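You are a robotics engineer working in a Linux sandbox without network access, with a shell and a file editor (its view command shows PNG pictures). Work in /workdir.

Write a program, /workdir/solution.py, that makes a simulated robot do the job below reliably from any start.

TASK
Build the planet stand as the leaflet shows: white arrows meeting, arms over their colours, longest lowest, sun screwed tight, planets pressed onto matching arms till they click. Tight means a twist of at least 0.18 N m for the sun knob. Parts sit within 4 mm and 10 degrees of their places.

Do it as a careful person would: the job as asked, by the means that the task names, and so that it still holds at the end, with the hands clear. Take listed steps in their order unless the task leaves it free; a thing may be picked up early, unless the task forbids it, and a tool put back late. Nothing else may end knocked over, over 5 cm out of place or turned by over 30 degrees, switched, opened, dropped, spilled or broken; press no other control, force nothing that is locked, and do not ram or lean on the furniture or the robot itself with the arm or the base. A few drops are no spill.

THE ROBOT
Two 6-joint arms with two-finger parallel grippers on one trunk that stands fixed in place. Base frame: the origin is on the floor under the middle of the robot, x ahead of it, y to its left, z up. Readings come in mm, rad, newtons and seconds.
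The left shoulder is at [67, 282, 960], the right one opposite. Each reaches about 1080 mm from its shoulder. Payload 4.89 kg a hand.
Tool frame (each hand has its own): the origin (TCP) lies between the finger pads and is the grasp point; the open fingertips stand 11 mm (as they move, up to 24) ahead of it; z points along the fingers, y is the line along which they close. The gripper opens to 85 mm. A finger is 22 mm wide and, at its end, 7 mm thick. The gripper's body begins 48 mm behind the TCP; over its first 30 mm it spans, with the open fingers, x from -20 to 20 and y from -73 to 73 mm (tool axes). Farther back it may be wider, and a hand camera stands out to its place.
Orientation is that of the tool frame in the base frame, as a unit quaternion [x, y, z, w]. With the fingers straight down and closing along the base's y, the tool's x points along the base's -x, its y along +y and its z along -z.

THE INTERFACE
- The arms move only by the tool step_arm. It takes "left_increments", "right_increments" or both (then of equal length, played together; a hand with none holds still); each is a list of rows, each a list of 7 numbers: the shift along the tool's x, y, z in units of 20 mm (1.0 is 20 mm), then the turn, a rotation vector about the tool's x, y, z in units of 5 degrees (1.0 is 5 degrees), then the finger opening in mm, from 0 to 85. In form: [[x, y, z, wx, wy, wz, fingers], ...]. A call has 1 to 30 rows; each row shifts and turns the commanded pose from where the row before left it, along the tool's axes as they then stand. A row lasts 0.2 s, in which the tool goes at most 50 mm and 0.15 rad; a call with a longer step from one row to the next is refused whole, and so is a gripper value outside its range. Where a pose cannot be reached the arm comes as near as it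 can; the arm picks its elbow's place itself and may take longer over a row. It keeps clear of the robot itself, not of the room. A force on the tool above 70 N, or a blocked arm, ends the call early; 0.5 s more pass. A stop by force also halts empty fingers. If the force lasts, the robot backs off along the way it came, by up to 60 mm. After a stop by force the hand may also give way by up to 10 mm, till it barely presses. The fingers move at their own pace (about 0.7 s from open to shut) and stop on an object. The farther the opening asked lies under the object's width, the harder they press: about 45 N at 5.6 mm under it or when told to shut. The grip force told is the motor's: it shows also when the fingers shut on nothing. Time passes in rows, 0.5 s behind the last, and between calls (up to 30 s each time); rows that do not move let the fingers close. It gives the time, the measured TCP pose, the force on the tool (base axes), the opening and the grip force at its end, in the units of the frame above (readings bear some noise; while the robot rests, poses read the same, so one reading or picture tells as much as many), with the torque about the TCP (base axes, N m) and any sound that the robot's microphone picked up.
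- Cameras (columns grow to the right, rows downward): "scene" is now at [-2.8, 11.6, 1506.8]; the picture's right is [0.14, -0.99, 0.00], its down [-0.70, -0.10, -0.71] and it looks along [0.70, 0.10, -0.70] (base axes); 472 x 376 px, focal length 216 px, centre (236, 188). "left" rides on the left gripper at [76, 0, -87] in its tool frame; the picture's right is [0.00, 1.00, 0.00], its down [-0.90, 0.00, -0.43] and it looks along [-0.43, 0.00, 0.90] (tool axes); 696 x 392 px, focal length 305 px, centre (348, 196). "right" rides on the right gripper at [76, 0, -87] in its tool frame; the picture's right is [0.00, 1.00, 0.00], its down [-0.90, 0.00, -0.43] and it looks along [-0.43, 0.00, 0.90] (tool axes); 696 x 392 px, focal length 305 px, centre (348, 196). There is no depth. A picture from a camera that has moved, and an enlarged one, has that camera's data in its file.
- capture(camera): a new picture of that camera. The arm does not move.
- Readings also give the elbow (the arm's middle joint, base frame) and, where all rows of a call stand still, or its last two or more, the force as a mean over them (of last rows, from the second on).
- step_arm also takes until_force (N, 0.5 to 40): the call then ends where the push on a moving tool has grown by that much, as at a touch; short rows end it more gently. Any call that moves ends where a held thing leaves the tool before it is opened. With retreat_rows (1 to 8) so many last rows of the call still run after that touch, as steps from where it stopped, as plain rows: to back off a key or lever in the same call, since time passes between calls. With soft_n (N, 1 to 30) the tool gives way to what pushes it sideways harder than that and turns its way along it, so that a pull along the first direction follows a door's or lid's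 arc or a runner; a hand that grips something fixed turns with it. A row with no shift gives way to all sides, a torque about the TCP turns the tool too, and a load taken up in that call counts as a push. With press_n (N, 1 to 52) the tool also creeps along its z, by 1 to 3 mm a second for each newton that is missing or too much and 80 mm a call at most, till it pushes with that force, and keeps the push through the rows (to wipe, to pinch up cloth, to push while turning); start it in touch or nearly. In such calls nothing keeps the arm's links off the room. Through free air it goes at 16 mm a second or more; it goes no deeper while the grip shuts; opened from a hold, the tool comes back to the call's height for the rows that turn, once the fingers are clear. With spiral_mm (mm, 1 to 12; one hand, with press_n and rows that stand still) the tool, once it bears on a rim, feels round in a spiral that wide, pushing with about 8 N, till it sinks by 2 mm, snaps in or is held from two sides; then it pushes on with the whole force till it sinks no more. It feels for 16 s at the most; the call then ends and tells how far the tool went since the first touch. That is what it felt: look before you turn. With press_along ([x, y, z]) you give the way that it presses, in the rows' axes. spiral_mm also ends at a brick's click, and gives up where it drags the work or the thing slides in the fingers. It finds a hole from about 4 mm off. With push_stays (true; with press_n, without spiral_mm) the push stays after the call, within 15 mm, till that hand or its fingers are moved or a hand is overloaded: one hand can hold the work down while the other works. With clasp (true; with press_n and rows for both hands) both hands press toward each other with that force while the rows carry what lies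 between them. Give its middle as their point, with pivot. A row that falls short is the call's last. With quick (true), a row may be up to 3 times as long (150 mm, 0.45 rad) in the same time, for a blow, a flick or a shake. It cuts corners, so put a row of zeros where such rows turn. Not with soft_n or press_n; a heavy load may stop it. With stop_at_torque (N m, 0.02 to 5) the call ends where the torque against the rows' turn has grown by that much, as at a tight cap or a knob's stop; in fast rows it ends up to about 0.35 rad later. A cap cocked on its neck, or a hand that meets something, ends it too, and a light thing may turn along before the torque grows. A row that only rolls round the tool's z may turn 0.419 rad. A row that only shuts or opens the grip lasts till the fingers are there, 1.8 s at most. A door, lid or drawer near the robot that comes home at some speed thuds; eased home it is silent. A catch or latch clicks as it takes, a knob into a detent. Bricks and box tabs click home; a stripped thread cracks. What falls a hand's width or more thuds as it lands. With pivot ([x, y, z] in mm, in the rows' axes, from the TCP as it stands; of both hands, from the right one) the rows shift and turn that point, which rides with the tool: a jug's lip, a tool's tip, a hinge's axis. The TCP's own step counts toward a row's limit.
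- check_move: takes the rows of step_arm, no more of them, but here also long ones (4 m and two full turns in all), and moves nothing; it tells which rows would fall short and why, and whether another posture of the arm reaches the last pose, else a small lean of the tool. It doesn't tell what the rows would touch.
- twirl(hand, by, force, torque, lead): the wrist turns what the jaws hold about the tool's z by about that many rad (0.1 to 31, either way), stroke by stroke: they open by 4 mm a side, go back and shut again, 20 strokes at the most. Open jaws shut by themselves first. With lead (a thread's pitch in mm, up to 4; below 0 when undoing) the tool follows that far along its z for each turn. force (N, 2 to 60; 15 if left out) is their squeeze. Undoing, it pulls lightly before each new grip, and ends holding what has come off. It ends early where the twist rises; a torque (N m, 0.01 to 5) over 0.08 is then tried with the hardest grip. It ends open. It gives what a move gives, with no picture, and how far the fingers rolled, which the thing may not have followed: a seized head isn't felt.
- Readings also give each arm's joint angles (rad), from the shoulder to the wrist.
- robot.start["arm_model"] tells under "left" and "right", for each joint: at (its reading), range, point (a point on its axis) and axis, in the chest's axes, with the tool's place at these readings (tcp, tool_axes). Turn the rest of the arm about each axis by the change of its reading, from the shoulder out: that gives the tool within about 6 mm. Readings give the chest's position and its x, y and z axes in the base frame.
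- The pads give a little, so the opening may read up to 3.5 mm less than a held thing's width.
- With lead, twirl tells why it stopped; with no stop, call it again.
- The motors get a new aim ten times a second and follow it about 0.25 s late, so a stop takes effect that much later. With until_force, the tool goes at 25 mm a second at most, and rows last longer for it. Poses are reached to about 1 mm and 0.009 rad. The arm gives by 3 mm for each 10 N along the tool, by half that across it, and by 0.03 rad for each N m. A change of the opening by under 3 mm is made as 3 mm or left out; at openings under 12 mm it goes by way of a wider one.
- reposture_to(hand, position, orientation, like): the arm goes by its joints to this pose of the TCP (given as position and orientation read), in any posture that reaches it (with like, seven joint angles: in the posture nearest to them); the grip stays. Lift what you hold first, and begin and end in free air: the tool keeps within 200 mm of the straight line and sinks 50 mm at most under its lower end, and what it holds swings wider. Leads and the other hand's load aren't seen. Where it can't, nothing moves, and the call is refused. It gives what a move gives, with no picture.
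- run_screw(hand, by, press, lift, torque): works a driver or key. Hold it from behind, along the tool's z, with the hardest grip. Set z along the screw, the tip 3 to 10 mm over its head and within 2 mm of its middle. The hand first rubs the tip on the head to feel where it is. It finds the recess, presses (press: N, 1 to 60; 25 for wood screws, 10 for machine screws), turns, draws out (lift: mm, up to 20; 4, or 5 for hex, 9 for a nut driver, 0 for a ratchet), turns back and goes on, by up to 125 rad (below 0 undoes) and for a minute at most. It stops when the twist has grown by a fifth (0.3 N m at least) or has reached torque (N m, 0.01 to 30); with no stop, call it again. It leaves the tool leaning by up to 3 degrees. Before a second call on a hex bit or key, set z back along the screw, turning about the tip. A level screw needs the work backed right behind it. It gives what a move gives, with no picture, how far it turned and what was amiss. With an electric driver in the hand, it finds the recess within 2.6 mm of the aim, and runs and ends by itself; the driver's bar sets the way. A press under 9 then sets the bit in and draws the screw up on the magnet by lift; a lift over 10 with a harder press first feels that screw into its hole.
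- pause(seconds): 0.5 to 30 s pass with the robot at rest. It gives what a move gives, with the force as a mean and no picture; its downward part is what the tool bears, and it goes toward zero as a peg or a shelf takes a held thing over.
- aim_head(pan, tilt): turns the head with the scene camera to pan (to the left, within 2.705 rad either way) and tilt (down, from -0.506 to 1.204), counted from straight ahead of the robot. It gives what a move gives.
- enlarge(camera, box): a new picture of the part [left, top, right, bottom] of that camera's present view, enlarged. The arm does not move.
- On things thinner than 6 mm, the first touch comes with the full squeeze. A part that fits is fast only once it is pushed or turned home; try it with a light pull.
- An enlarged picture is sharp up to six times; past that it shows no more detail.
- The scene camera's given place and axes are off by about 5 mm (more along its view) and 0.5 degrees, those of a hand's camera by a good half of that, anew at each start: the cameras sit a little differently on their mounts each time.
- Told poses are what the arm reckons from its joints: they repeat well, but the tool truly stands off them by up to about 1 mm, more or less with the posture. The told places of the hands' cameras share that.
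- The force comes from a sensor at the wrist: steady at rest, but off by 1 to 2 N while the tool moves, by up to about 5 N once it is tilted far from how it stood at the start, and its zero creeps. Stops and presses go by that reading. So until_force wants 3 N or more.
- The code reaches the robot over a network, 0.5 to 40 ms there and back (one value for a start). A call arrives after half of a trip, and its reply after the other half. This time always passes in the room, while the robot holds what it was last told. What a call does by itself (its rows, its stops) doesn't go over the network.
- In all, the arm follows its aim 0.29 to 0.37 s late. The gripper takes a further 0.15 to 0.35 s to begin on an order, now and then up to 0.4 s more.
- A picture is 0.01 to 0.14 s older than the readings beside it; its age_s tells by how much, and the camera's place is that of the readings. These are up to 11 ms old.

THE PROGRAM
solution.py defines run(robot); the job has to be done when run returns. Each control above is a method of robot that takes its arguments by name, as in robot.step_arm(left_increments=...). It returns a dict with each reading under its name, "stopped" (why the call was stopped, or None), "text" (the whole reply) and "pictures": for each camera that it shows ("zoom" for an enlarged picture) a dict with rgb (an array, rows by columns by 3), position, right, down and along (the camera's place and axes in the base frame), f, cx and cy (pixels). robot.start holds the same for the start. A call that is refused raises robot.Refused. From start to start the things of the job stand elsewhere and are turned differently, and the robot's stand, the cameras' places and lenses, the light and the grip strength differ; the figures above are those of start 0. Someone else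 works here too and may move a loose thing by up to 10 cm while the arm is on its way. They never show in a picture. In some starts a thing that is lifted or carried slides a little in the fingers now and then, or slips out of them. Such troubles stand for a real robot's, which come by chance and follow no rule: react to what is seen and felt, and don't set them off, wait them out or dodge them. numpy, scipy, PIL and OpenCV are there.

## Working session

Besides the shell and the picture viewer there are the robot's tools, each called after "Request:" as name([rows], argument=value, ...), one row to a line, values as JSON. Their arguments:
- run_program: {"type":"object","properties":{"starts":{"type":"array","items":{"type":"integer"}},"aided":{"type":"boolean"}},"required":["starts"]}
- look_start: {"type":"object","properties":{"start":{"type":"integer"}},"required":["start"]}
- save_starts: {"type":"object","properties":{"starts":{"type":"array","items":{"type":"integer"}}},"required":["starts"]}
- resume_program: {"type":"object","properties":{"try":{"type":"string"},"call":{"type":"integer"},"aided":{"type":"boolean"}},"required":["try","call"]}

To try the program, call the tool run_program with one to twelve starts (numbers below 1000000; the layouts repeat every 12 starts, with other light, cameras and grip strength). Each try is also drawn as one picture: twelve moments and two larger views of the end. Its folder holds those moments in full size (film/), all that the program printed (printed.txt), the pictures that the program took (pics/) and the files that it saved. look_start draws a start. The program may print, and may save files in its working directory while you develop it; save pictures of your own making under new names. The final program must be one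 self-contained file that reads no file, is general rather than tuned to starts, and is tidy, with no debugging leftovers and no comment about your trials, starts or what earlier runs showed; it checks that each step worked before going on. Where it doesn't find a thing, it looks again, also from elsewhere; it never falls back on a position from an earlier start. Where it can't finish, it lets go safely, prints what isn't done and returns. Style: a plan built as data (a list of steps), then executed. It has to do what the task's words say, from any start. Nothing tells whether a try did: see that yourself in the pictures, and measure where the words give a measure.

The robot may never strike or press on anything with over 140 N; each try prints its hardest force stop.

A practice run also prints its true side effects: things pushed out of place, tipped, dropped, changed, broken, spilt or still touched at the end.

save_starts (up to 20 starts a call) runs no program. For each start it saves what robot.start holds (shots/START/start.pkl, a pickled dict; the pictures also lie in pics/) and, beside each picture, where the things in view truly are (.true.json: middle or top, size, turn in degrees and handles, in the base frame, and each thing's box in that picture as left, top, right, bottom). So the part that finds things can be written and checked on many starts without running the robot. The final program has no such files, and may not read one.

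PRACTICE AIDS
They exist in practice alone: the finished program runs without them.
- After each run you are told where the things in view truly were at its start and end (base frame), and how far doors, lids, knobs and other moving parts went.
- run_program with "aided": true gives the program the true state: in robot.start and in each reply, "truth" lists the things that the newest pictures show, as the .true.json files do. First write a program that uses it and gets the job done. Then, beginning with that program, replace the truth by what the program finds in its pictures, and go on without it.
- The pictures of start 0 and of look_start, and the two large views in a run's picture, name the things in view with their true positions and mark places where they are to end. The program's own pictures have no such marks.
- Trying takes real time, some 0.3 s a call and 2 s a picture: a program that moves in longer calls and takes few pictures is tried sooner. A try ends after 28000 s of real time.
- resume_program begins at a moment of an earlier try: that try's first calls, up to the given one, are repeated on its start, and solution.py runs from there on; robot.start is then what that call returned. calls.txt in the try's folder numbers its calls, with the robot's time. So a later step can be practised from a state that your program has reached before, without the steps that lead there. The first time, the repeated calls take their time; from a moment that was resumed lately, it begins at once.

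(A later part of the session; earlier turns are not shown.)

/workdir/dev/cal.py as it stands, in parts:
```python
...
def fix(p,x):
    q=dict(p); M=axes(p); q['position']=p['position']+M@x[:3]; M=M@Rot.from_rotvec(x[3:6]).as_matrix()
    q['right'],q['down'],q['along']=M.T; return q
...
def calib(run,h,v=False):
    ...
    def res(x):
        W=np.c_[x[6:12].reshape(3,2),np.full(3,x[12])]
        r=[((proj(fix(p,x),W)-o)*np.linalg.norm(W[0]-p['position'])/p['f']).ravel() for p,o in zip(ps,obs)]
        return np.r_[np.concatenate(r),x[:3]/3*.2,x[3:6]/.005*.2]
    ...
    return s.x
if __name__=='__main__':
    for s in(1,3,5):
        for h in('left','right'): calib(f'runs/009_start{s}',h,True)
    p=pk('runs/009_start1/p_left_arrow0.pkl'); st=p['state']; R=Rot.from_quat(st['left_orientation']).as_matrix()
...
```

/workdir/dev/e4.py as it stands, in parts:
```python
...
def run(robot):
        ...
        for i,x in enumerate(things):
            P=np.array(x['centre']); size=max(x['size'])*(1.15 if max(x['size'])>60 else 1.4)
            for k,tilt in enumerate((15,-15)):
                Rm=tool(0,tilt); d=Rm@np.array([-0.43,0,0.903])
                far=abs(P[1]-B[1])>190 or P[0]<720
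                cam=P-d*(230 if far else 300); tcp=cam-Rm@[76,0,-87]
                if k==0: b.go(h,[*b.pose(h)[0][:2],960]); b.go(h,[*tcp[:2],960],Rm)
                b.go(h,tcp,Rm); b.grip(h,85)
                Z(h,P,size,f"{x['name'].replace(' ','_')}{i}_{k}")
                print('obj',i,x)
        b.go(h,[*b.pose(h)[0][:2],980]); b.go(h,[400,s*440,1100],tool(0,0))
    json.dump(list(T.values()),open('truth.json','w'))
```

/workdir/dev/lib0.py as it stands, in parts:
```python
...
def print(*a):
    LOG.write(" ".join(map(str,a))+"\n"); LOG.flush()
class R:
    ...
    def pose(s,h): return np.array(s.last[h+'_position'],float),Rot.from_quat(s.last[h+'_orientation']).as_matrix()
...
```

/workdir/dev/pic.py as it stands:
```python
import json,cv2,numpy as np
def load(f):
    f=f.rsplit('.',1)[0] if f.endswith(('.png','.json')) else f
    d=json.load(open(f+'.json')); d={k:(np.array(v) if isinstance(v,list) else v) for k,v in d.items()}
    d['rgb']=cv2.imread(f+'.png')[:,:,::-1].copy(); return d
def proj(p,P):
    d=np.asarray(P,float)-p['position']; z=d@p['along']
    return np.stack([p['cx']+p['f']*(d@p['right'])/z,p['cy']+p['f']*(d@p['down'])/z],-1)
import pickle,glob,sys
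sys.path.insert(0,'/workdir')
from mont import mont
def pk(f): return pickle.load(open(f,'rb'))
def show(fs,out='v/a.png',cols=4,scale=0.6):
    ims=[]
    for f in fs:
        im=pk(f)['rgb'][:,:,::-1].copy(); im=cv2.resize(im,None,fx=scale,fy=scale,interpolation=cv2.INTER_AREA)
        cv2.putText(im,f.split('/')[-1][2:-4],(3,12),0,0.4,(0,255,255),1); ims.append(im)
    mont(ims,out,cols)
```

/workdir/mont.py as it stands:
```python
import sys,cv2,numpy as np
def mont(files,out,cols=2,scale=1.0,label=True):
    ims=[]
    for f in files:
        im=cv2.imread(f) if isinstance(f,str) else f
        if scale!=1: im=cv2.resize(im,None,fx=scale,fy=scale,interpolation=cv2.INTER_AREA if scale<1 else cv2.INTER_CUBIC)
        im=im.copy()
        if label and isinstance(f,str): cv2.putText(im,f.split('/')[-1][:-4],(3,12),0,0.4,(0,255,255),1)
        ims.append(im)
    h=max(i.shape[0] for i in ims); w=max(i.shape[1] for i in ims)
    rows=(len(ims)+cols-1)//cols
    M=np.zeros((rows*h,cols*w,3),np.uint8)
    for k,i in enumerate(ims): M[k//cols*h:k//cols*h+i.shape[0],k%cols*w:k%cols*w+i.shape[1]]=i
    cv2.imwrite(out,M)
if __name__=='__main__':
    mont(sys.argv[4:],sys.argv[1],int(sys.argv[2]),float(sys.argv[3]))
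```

View /workdir/v/a.png

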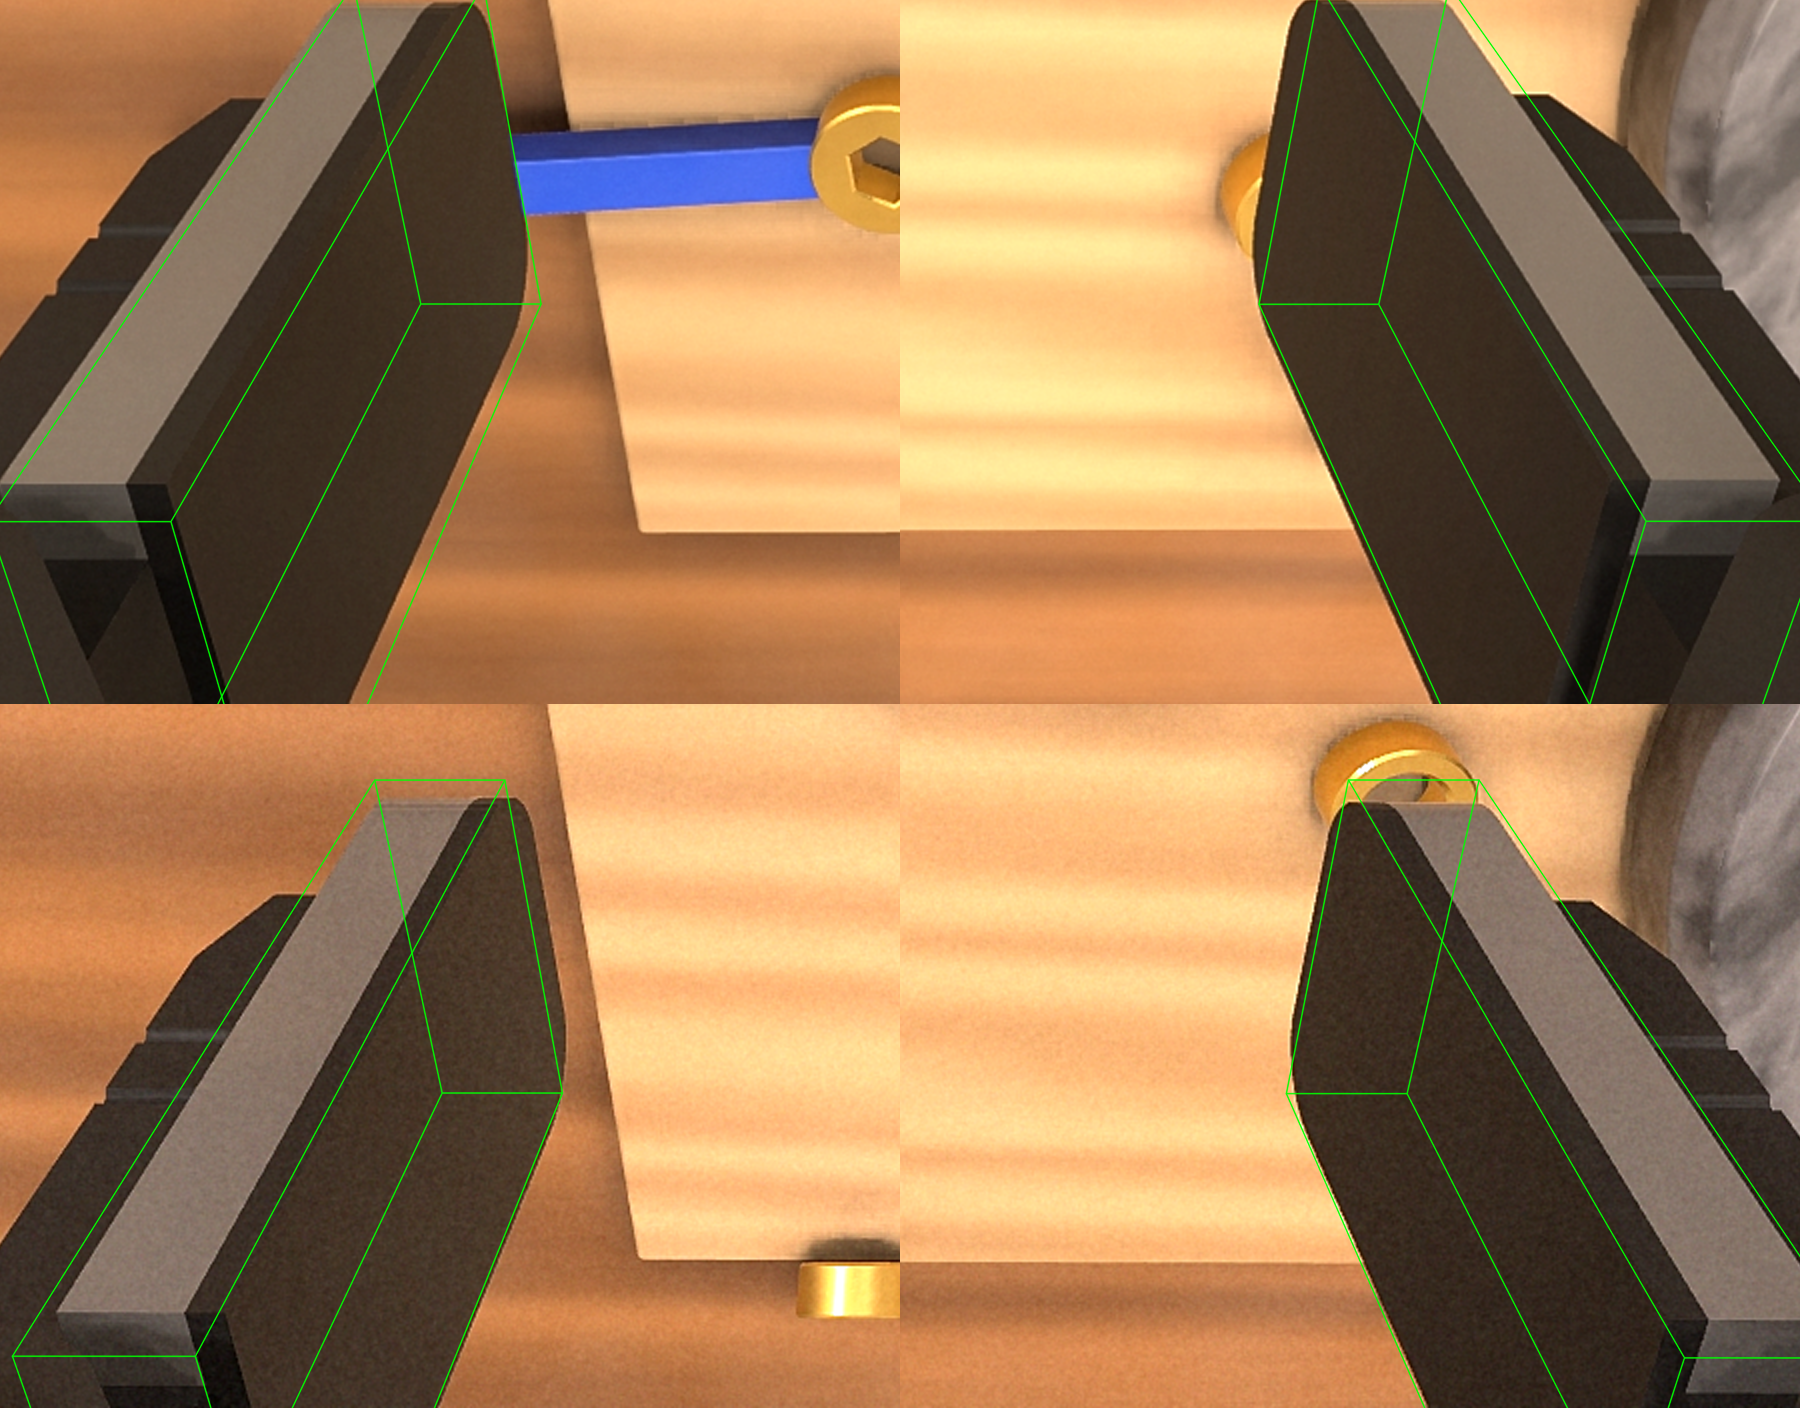

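```bash
cd /workdir; mkdir -p src; cat > src/a_geometry.py <<'EOF'
"""Builds the planet stand: dial, five arms with spacers, sun knob, five planets.

Lengths are in mm, forces in N, angles in degrees.  A frame is a 4x4 matrix.
"""
from dataclasses import dataclass, field, replace

import cv2
import numpy as np
from scipy.ndimage import gaussian_filter1d, map_coordinates
from scipy.spatial.transform import Rotation

# --------------------------------------------------------------------------
# Frames
# --------------------------------------------------------------------------

UP = np.array([0.0, 0.0, 1.0])


def frame(place=(0, 0, 0), axes=None):
    result = np.eye(4)
    result[:3, 3] = place
    if axes is not None:
        result[:3, :3] = axes
    return result


def turn(vector):
    """The rotation matrix of a rotation vector in degrees."""
    return Rotation.from_rotvec(np.radians(vector)).as_matrix()


def turn_between(first, second):
    """The rotation vector in degrees that takes one set of axes to another."""
    return np.degrees(Rotation.from_matrix(second[:3, :3] @ first[:3, :3].T).as_rotvec())


def inverse(pose):
    return frame(-pose[:3, :3].T @ pose[:3, 3], pose[:3, :3].T)


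def carry(pose, points):
    return np.asarray(points, float) @ pose[:3, :3].T + pose[:3, 3]


def shifted(pose, shift):
    return frame(pose[:3, 3] + shift, pose[:3, :3])


def raised(pose, height):
    return shifted(pose, height * UP)


def turned(pose, vector, pivot=None):
    """The pose turned about a pivot (its own origin if none is given)."""
    pivot = pose[:3, 3] if pivot is None else pivot
    rotation = turn(vector)
    return frame(pivot + rotation @ (pose[:3, 3] - pivot), rotation @ pose[:3, :3])


def unit(vectors):
    return vectors / np.maximum(np.linalg.norm(vectors, axis=-1, keepdims=True), 1e-9)


def heading(degrees):
    radians = np.radians(degrees)
    return np.stack([np.cos(radians), np.sin(radians), np.zeros_like(radians)], -1)


def bearing(vector):
    return float(np.degrees(np.arctan2(vector[1], vector[0])))


def wrapped(degrees):
    return (degrees + 180) % 360 - 180


def swing(first, second):
    """The shortest rotation vector that takes one direction to another."""
    axis = np.cross(first, second)
    return unit(axis) * np.degrees(np.arctan2(np.linalg.norm(axis), np.dot(first, second)))


def tilt_of(pose):
    return float(np.degrees(np.arccos(np.clip(pose[2, 2], -1, 1))))


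def level(place, yaw=0.0):
    return frame(place, turn(yaw * UP))


EOF
cat > src/b_shapes.py <<'EOF'
# --------------------------------------------------------------------------
# Shapes
# --------------------------------------------------------------------------

@dataclass
class Prism:
    """A solid along z: round, hexagonal or oblong, with an outline of (radius, z) corners."""
    colour: str
    outline: list
    sides: int = 0
    at: tuple = (0.0, 0.0)
    longer: float = 0.0
    hole: "Prism" = None

    def distance(self, points):
        x, y, z = points[..., 0] - self.at[0], points[..., 1] - self.at[1], points[..., 2]
        if self.sides == 6:
            across = np.maximum(abs(x), 0.5 * abs(x) + 0.866 * abs(y))
        elif self.sides == 4:
            across = np.maximum(abs(x) - self.longer, abs(y))
        else:
            across = np.hypot(x, y)
        radii, heights = np.transpose(self.outline)
        beside = across - np.interp(z, heights, radii)
        result = np.maximum(beside, np.maximum(heights[0] - z, z - heights[-1]))
        if self.hole:
            walls = replace(self.hole, outline=[(self.hole.outline[0][0], -1e3), *self.hole.outline,
                                                (self.hole.outline[-1][0], 1e3)])
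            result = np.maximum(result, -walls.distance(points))
        return result

    def corners(self, radius, z, angles):
        if self.sides == 4:
            flat = np.array([[1, 1, 0], [-1, 1, 0], [-1, -1, 0], [1, -1, 0]]) * [radius + self.longer, radius, 0]
        elif self.sides == 6:
            flat = heading(np.arange(30.0, 390, 60)) * radius / 0.866
        else:
            flat = heading(angles) * radius
        return flat + [*self.at, z]

    def edges(self, eye, spacing):
        """Points on the rims and upright edges, and the edges' directions there."""
        starts, ends = [], []
        for radius, z in self.outline:
            count = int(np.clip(2 * np.pi * radius / spacing, 16, 96))
            rim = self.corners(radius, z, np.arange(count) * 360 / count)
            starts.append(rim if self.sides else 1.5 * rim - 0.5 * (np.roll(rim, -1, 0) + rim) / 1 + 0 * rim)
            ends.append(np.roll(rim, -1, 0))
        return starts, ends
EOF
echo
```

```text
(no output)
```

```bash
cd /workdir; cat > src/b_shapes.py <<'EOF'
# --------------------------------------------------------------------------
# Shapes
# --------------------------------------------------------------------------

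def line_samples(start, end, spacing):
    """Points along a straight edge, each with the edge's direction: rows of six."""
    count = int(np.clip(round(np.linalg.norm(end - start) / spacing), 1, 40))
    points = start + np.outer((np.arange(count) + 0.5) / count, end - start)
    return np.hstack([points, np.tile(unit(end - start), (count, 1))])


def circle_samples(centre, radius, spacing, axes=np.eye(3)):
    count = int(np.clip(2 * np.pi * radius / spacing, 12, 96))
    angles = np.arange(count) * 360 / count
    return np.hstack([centre + radius * heading(angles) @ axes.T, heading(angles + 90) @ axes.T])


@dataclass
class Prism:
    """A round, oblong (4 sides) or hexagonal solid along z; outline lists (radius, z) upward."""
    colour: str
    outline: list
    sides: int = 0
    at: tuple = (0.0, 0.0)
    longer: float = 0.0
    hole: "Prism" = None

    def beside(self, points):
        x, y = abs(points[..., 0] - self.at[0]), abs(points[..., 1] - self.at[1])
        if self.sides == 6:
            across = np.maximum(x, 0.5 * x + 0.866 * y)
        elif self.sides == 4:
            across = np.maximum(x - self.longer, y)
        else:
            across = np.hypot(x, y)
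        radii, heights = np.transpose(self.outline)
        return across - np.interp(points[..., 2], heights, radii)

    def distance(self, points):
        z = points[..., 2]
        result = np.maximum(self.beside(points), np.maximum(self.outline[0][1] - z, z - self.outline[-1][1]))
        return result if self.hole is None else np.maximum(result, -self.hole.beside(points))

    def upright_edges(self, radius, z, eye):
        """Where the upright edges, or a round solid's flanks as seen from the eye, pass at height z."""
        if self.sides == 4:
            flat = np.array([[1, 1, 0], [-1, 1, 0], [-1, -1, 0], [1, -1, 0]]) * [radius + self.longer, radius, 0]
        elif self.sides == 6:
            flat = heading(np.arange(30.0, 390, 60)) * radius / 0.866
        else:
            toward = eye[:2] - self.at
            half = np.degrees(np.arccos(min(radius / max(np.linalg.norm(toward), 1e-6), 1.0)))
            flat = heading(bearing(toward) + np.array([-half, half])) * radius
        return flat + [*self.at, z]

    def edges(self, eye, spacing):
        rings = [self.upright_edges(radius, z, eye) for radius, z in self.outline]
        found = [line_samples(a, b, spacing) for low, high in zip(rings, rings[1:])
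                 for a, b in zip(low, high) if np.linalg.norm(b - a) > spacing / 2]
        for ring, (radius, z) in zip(rings, self.outline):
            if self.sides:
                found += [line_samples(a, b, spacing) for a, b in zip(ring, np.roll(ring, 1, 0))]
            else:
                found.append(circle_samples(np.array([*self.at, z]), radius, spacing))
        return np.vstack(found + ([self.hole.edges(eye, spacing)] if self.hole else []))

    def skin(self):
        """Points that outline the solid from every side."""
        solid = replace(self, hole=None)
        eyes = 1e4 * heading(np.array([0.0] if self.sides else [0.0, 60.0, 120.0]))
        return np.unique(np.vstack([solid.edges(eye, 4.0)[:, :3] for eye in eyes]).round(2), axis=0)


@dataclass
class Ball:
    colour: str
    radius: float

    def distance(self, points):
        return np.linalg.norm(points, axis=-1) - self.radius

    def edges(self, eye, spacing):
        share = self.radius / np.linalg.norm(eye)
        return circle_samples(eye * share ** 2, self.radius * np.sqrt(1 - share ** 2), spacing / 2,
                              turn(swing(UP, unit(eye))))

    def skin(self):
        return np.vstack([circle_samples(z * self.radius * UP, self.radius * np.sqrt(1 - z * z), 5.0)[:, :3]
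                          for z in np.sin(np.radians(np.arange(-80, 81, 20)))])


def disc(colour, radius, low, high, chamfer=0.0, **more):
    outline = [(radius - chamfer, low), (radius, low + chamfer), (radius, high - chamfer), (radius - chamfer, high)]
    return Prism(colour, outline if chamfer else outline[1:3], **more)


def block(colour, xs, ys, zs):
    half_x, half_y = abs(xs[1] - xs[0]) / 2, abs(ys[1] - ys[0]) / 2
    return Prism(colour, [(half_y, min(zs)), (half_y, max(zs))], 4, (np.mean(xs), np.mean(ys)), half_x - half_y)


@dataclass(eq=False)
class Body:
    """Solids that move together."""
    name: str
    solids: list
    pose: np.ndarray = field(default_factory=frame)
    skin: np.ndarray = None

    def __post_init__(self):
        if self.skin is None:
            self.skin = np.vstack([solid.skin() for solid in self.solids])

    @property
    def place(self):
        return self.pose[:3, 3]

    def at(self, pose):
        return replace(self, pose=pose)

    def points(self):
        return carry(self.pose, self.skin)

    def distance(self, points):
        local = carry(inverse(self.pose), points)
        return np.min([solid.distance(local) for solid in self.solids], axis=0)


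EOF
cat > src/d_fit.py <<'EOF'
# --------------------------------------------------------------------------
# Pictures, and fitting a body's edges to them
# --------------------------------------------------------------------------

class View:
    """A picture with the frame of its camera (x right, y down, z along the view)."""

    def __init__(self, picture, correction=np.eye(4)):
        axes = np.array([picture["right"], picture["down"], picture["along"]], float).T
        self.told = frame(picture["position"], Rotation.from_matrix(axes).as_matrix())
        self.pose = self.told @ correction
        self.focal = picture["f"]
        self.centre = np.array([picture["cx"], picture["cy"]]) - 0.5
        self.rgb = np.asarray(picture["rgb"], np.float32)
        self.size = np.array(self.rgb.shape[1::-1])
        logs = np.log(cv2.GaussianBlur(self.rgb, (0, 0), 0.8) + 25)
        self.tones = logs @ np.array([[0.33, 1.5, 0], [0.33, -1.5, 1.2], [0.33, 0, -1.2]], np.float32)

    @property
    def eye(self):
        return self.pose[:3, 3]

    def project(self, points):
        local = carry(inverse(self.pose), points)
        return self.centre + self.focal * local[..., :2] / np.maximum(local[..., 2:], 1e-3)

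    def shows(self, pixels, margin=0):
        return np.all((pixels >= margin) & (pixels <= self.size - 1 - margin), axis=-1)

    def on_plane(self, pixels, height):
        """The points at this height that the pixels show."""
        flat = (np.asarray(pixels, float) - self.centre) / self.focal
        rays = np.concatenate([flat, np.ones_like(flat[..., :1])], -1) @ self.pose[:3, :3].T
        return self.eye + rays * (height - self.eye[2]) / np.minimum(rays[..., 2:], -1e-3)

    def pixels_per_mm(self, place):
        return self.focal / np.linalg.norm(place - self.eye)


def sample(image, pixels):
    flat = pixels.astype(np.float32).reshape(len(pixels), -1, 2)
    values = cv2.remap(image, flat[..., 0], flat[..., 1], cv2.INTER_LINEAR, borderMode=cv2.BORDER_REPLICATE)
    return values.reshape(pixels.shape[:-1] + image.shape[2:])


def hidden(points, eye, bodies):
    """Which points have one of the bodies between them and the eye."""
    rays = points[:, None] + np.geomspace(0.4, 110, 44)[:, None] * unit(eye - points)[:, None]
    return np.any([body.distance(rays).min(1) < -0.05 for body in bodies], axis=0)


def visible_edges(body, view, others):
    """The body's edge points that a view shows, their pixels and the edges' normals there."""
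    eye = carry(inverse(body.pose), view.eye)
    spacing = max(0.8, 7 / view.pixels_per_mm(body.place))
    edges = np.vstack([solid.edges(eye, spacing) for solid in body.solids])
    points = carry(body.pose, edges[:, :3])
    pixels = view.project(points)
    along = view.project(points + 0.1 * edges[:, 3:] @ body.pose[:3, :3].T) - pixels
    keep = view.shows(pixels, 4) & (np.linalg.norm(along, axis=1) > 0.02 * view.pixels_per_mm(body.place))
    keep[keep] = ~hidden(points[keep], view.eye, [body, *others])
    return points[keep], pixels[keep], unit(along[keep])[:, ::-1] * [1, -1]


def nudged(pose, step):
    """The pose shifted by step[:3] and turned by step[3:], both in its own axes."""
    return pose @ frame(step[:3], turn(step[3:]))


def edge_profiles(body, views, others, span):
    """For each visible edge point: the edge strength across it, and its pixel shift per step of the pose."""
    strengths, slopes = [], []
    offsets = np.arange(-span, span + 1)
    for view in views:
        points, pixels, normals = visible_edges(body, view, others)
        if len(points) == 0:
            continue
        across = pixels[:, None] + offsets[:, None] * normals[:, None]
        tones = sum(sample(view.tones, across + side * normals[:, None, ::-1] * [1, -1]) for side in (-2, 0, 2)) / 3
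        strengths.append(np.linalg.norm(gaussian_filter1d(tones, 0.8, axis=1, order=1, mode="nearest"), axis=2))
        local = carry(inverse(body.pose), points)
        moved = [view.project(carry(nudged(body.pose, 0.01 * step), local)) for step in np.eye(6)]
        slopes.append(np.stack([((new - pixels) * normals).sum(1) / 0.01 for new in moved], 1))
    if not strengths:
        return np.zeros((0, len(offsets))), np.zeros((0, 6))
    return np.vstack(strengths), np.vstack(slopes)


def search_step(strengths, slopes, spread, offset, rng):
    """The step of the pose that puts most edge points on edges; offset is the way already gone."""
    span = strengths.shape[1] // 2
    merit = strengths / (strengths + 0.04)
    merit = merit - 0.7 * gaussian_filter1d(merit, 5, axis=1, mode="nearest")
    rows = np.arange(len(merit))[:, None]
    steps = np.vstack([np.zeros(6), rng.normal(size=(1500, 6)) * spread])
    for blur in (4.0, 3.0, 2.0, 1.5, 1.0, 0.7, 0.5, 0.5):
        smooth = gaussian_filter1d(merit, blur, axis=1, mode="constant")
        columns = np.clip(np.rint(slopes @ steps.T).astype(int) + span, 0, 2 * span)
        scores = smooth[rows, columns].mean(0) * blur ** 0.5 - 0.002 * (((steps + offset) / spread) ** 2).sum(1)
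        best = steps[np.argsort(-scores)[:40]]
        information = slopes.T @ slopes / len(slopes) / (0.45 * blur) ** 2 + np.diag(4 / spread ** 2)
        jitter = rng.normal(size=(40, 20, 6)) @ np.linalg.cholesky(np.linalg.inv(information)).T
        steps = np.vstack([best, (best[:, None] + jitter).reshape(-1, 6)])
    return best[0]


def polish_step(strengths, slopes, spread, offset):
    """A least-squares step toward the nearest edges, and the share of edge points that have one."""
    span = strengths.shape[1] // 2
    rows = np.arange(len(strengths))
    peaks = (strengths[:, 1:-1] >= strengths[:, :-2]) & (strengths[:, 1:-1] >= strengths[:, 2:])
    liking = peaks * strengths[:, 1:-1] * np.exp(-0.5 * (np.arange(1 - span, span) / 1.8) ** 2)
    best = liking.argmax(1) + 1
    before, top, after = (strengths[rows, best + side] for side in (-1, 0, 1))
    misses = best - span + np.clip(0.5 * (before - after) / np.minimum(before - 2 * top + after, -1e-9), -0.5, 0.5)
    trust = (liking.max(1) > 0) * top ** 2 / (top ** 2 + 0.03 ** 2)
    step = np.zeros(6)
    for _ in range(6):
        weights = trust / (1 + (misses - slopes @ step) ** 2) ** 2 / 4
        step = np.linalg.solve(slopes.T * weights @ slopes + np.diag(1 / spread ** 2),
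                               slopes.T @ (weights * misses) - offset / spread ** 2)
    return step, float(np.mean((abs(misses - slopes @ step) < 1.5) & (trust > 0.15)))


def fit(body, views, spread, others=()):
    """Moves the body onto the edges in the views; returns it and the share of its edges found.

    spread holds how far off its pose may be: three shifts and three turns, in the body's axes.
    """
    spread = np.maximum(np.array(spread, float), 1e-3)
    rng = np.random.default_rng(0)
    offset, share = np.zeros(6), 0.0
    for search in (1.0, 0.4, None, None, None):
        strengths, slopes = edge_profiles(body, views, others, 60 if search else 6)
        if len(slopes) < 15:
            return body, 0.0
        if search:
            some = rng.permutation(len(slopes))[:400]
            step = search_step(strengths[some], slopes[some], spread * search, offset * search ** 2, rng)
        else:
            step, share = polish_step(strengths, slopes, spread, offset)
        body, offset = body.at(nudged(body.pose, step)), offset + step
    return body, share


EOF
cat > src/c_parts.py <<'EOF'
# --------------------------------------------------------------------------
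# The kit's parts.  A ring's origin is the middle of its hole, a knob's the
# middle of its ball; z is up when it is in place, x is along an arm or arrow.
# --------------------------------------------------------------------------

ARM_LENGTHS = {"blue": 122.0, "orange": 104.0, "red": 88.0, "green": 72.0, "grey": 56.0}
PLANET_RADII = {"grey": 12.0, "green": 14.0, "red": 13.0, "orange": 16.5, "blue": 15.5}
SUN_RADIUS = 20.0


def make_spacer():
    hole = Prism("brass", [(8.5, -5), (7.5, -4), (7.5, 4), (8.5, 5)])
    return Body("spacer", [disc("brass", 12.5, -5, 5, 0.6, hole=hole)])


def make_arm(colour):
    length = ARM_LENGTHS[colour]
    return Body(f"{colour} arm", [
        disc("brass", 14, -5, 5, hole=disc("brass", 6.3, -5, 5, sides=6)),
        block(colour, (12, length + 7), (-6, 6), (-5, 3)),
        disc("brass", 6, 3, 17, at=(length, 0)),
        Prism("brass", [(2.5, 17), (2.5, 23), (1.5, 24.5)], at=(length, 0))])


def make_planet(colour):
    radius = PLANET_RADII[colour]
    return Body(f"{colour} planet", [Ball(colour, radius), disc("brass", 7, -radius - 7.5, -radius + 1.5, 0.5)])


def make_sun():
    return Body("sun", [Ball("brass", SUN_RADIUS), disc("brass", 13, -30, -16, 0.5)])


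def make_dial():
    hole = disc("brass", 6.3, -8, 5, sides=6)
    return Body("dial", [disc("brass", 17, -5, 5, hole=hole), disc("navy", 81.5, -8, -5, hole=hole)])


EOF
cat > dev/eng.py <<'EOF'
import sys,glob,pickle,json,time
sys.path.insert(0,'/workdir'); sys.path.insert(0,'/workdir/dev')
for f in sorted(glob.glob('/workdir/src/*.py')):
    exec(compile(open(f).read(),f,'exec'))
from mont import mont
def pk(f): return pickle.load(open(f,'rb'))
def over(view,bodies,S=2,others=(),crop=None,gain=1.0,size=None):
    im=cv2.resize(cv2.convertScaleAbs(view.rgb[:,:,::-1],alpha=gain),None,fx=S,fy=S,interpolation=cv2.INTER_CUBIC)
    for b in bodies:
        P,uv,n=visible_edges(b,view,others)
        for q in uv: cv2.circle(im,tuple(np.round(((q+.5)*S-.5)*16).astype(int)),int(12 if S>=1.5 else 6),(0,255,0),-1,cv2.LINE_AA,4)
    if crop is not None:
        c=(view.project(np.array(crop))+.5)*S; w,h=size or (300,300)
        im=cv2.getRectSubPix(im,(w,h),(float(c[0]),float(c[1])))
    return im
EOF
cat > dev/m1.py <<'EOF'
from eng import *
import cal
def corr(x): return frame(x[:3],turn(np.degrees(x[3:6])))
def objs(run):
    for l in open(run+'/log.txt'):
        if l.startswith('obj'):
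            i=int(l.split()[1]); yield i,eval(l.split(' ',2)[2])
def guess(x):
    n=x['name']; c=np.array(x['centre'],float); col=n.split()[0]
    if 'spacer' in n: b=make_spacer(); return b.at(frame(c,turn(x['tilt']*heading(np.array(-90.)))))
    if 'arm' in n:
        b=make_arm(col); L=x['size'][0]; return b.at(level(c-heading(np.array(x['yaw']))*(L/2-14)-[0,0,10],x['yaw']))
    if 'dial' in n: return make_dial().at(level(c+[0,0,1.5],x['yaw']))
    b=make_sun() if 'sun' in n else make_planet(col)
    return b.at(frame(c))
def dataset():
    for s in (1,3,5):
        run=f'runs/009_start{s}'; C={h:corr(cal.calib(run,h)) for h in('left','right')}; seen=set()
        for i,x in objs(run):
            nm=f"{x['name'].replace(' ','_')}{i}"
            if nm in seen: continue
            seen.add(nm); h='right' if 'arm' in nm or 'spacer' in nm else 'left'
            yield s,nm,x,[View(pk(f'{run}/p_{nm}_{k}.pkl'),C[h]) for k in(0,1)]
def best(x,V):
    b=guess(x); res=[]
    if 'spacer' in x['name']: c=[b.at(frame(b.place,turn(x['tilt']*heading(np.array(a*1.))))) for a in ((0,90,180,270) if x['tilt'] else (0,))]
    elif isinstance(b.solids[0],Ball):
        c=[]
        for a in range(0,360,45):
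            R=turn(x['tilt']*heading(np.array(a*1.))); c.append(b.at(frame(b.place+R[:,2]*(5 if 'sun' in x['name'] else 3.75),R)))
    else: c=[b]
    for g in c: res.append(fit(g,V,[1.5,1.5,1.5,8,8,3] if len(c)>1 else [1.5,1.5,1.5,2,2,3]))
    return max(res,key=lambda r:r[1])
if __name__=='__main__':
    ims=[];out=[]
    for s,nm,x,V in dataset():
        t=time.time(); b,q=best(x,V); out.append((s,nm,x,b.pose))
        print(s,nm,x['centre'],x['yaw'],x['tilt'],'->',b.place.round(1),round(bearing(b.pose[:3,0]),1),round(tilt_of(b.pose),1),round(q,2),round(time.time()-t,1))
        if s==1 or 'sun' in nm:
            for v in V: ims.append(over(v,[b],1.6,crop=b.place,size=(440,440)))
    pickle.dump(out,open('dev/m1.pkl','wb')); mont(ims[:16],'v/a.png',4)
EOF
PYTHONPATH=dev python3 dev/m1.py
```

```text
Traceback (most recent call last):
  File "/workdir/dev/m1.py", line 1, in <module>
    from eng import *
  File "/workdir/dev/eng.py", line 4, in <module>
    exec(compile(open(f).read(),f,'exec'))
    ~~~~^^^^^^^^^^^^^^^^^^^^^^^^^^^^^^^^^^
  File "/workdir/src/a_geometry.py", line 7, in <module>
    import cv2
ModuleNotFoundError: No module named 'cv2'
```

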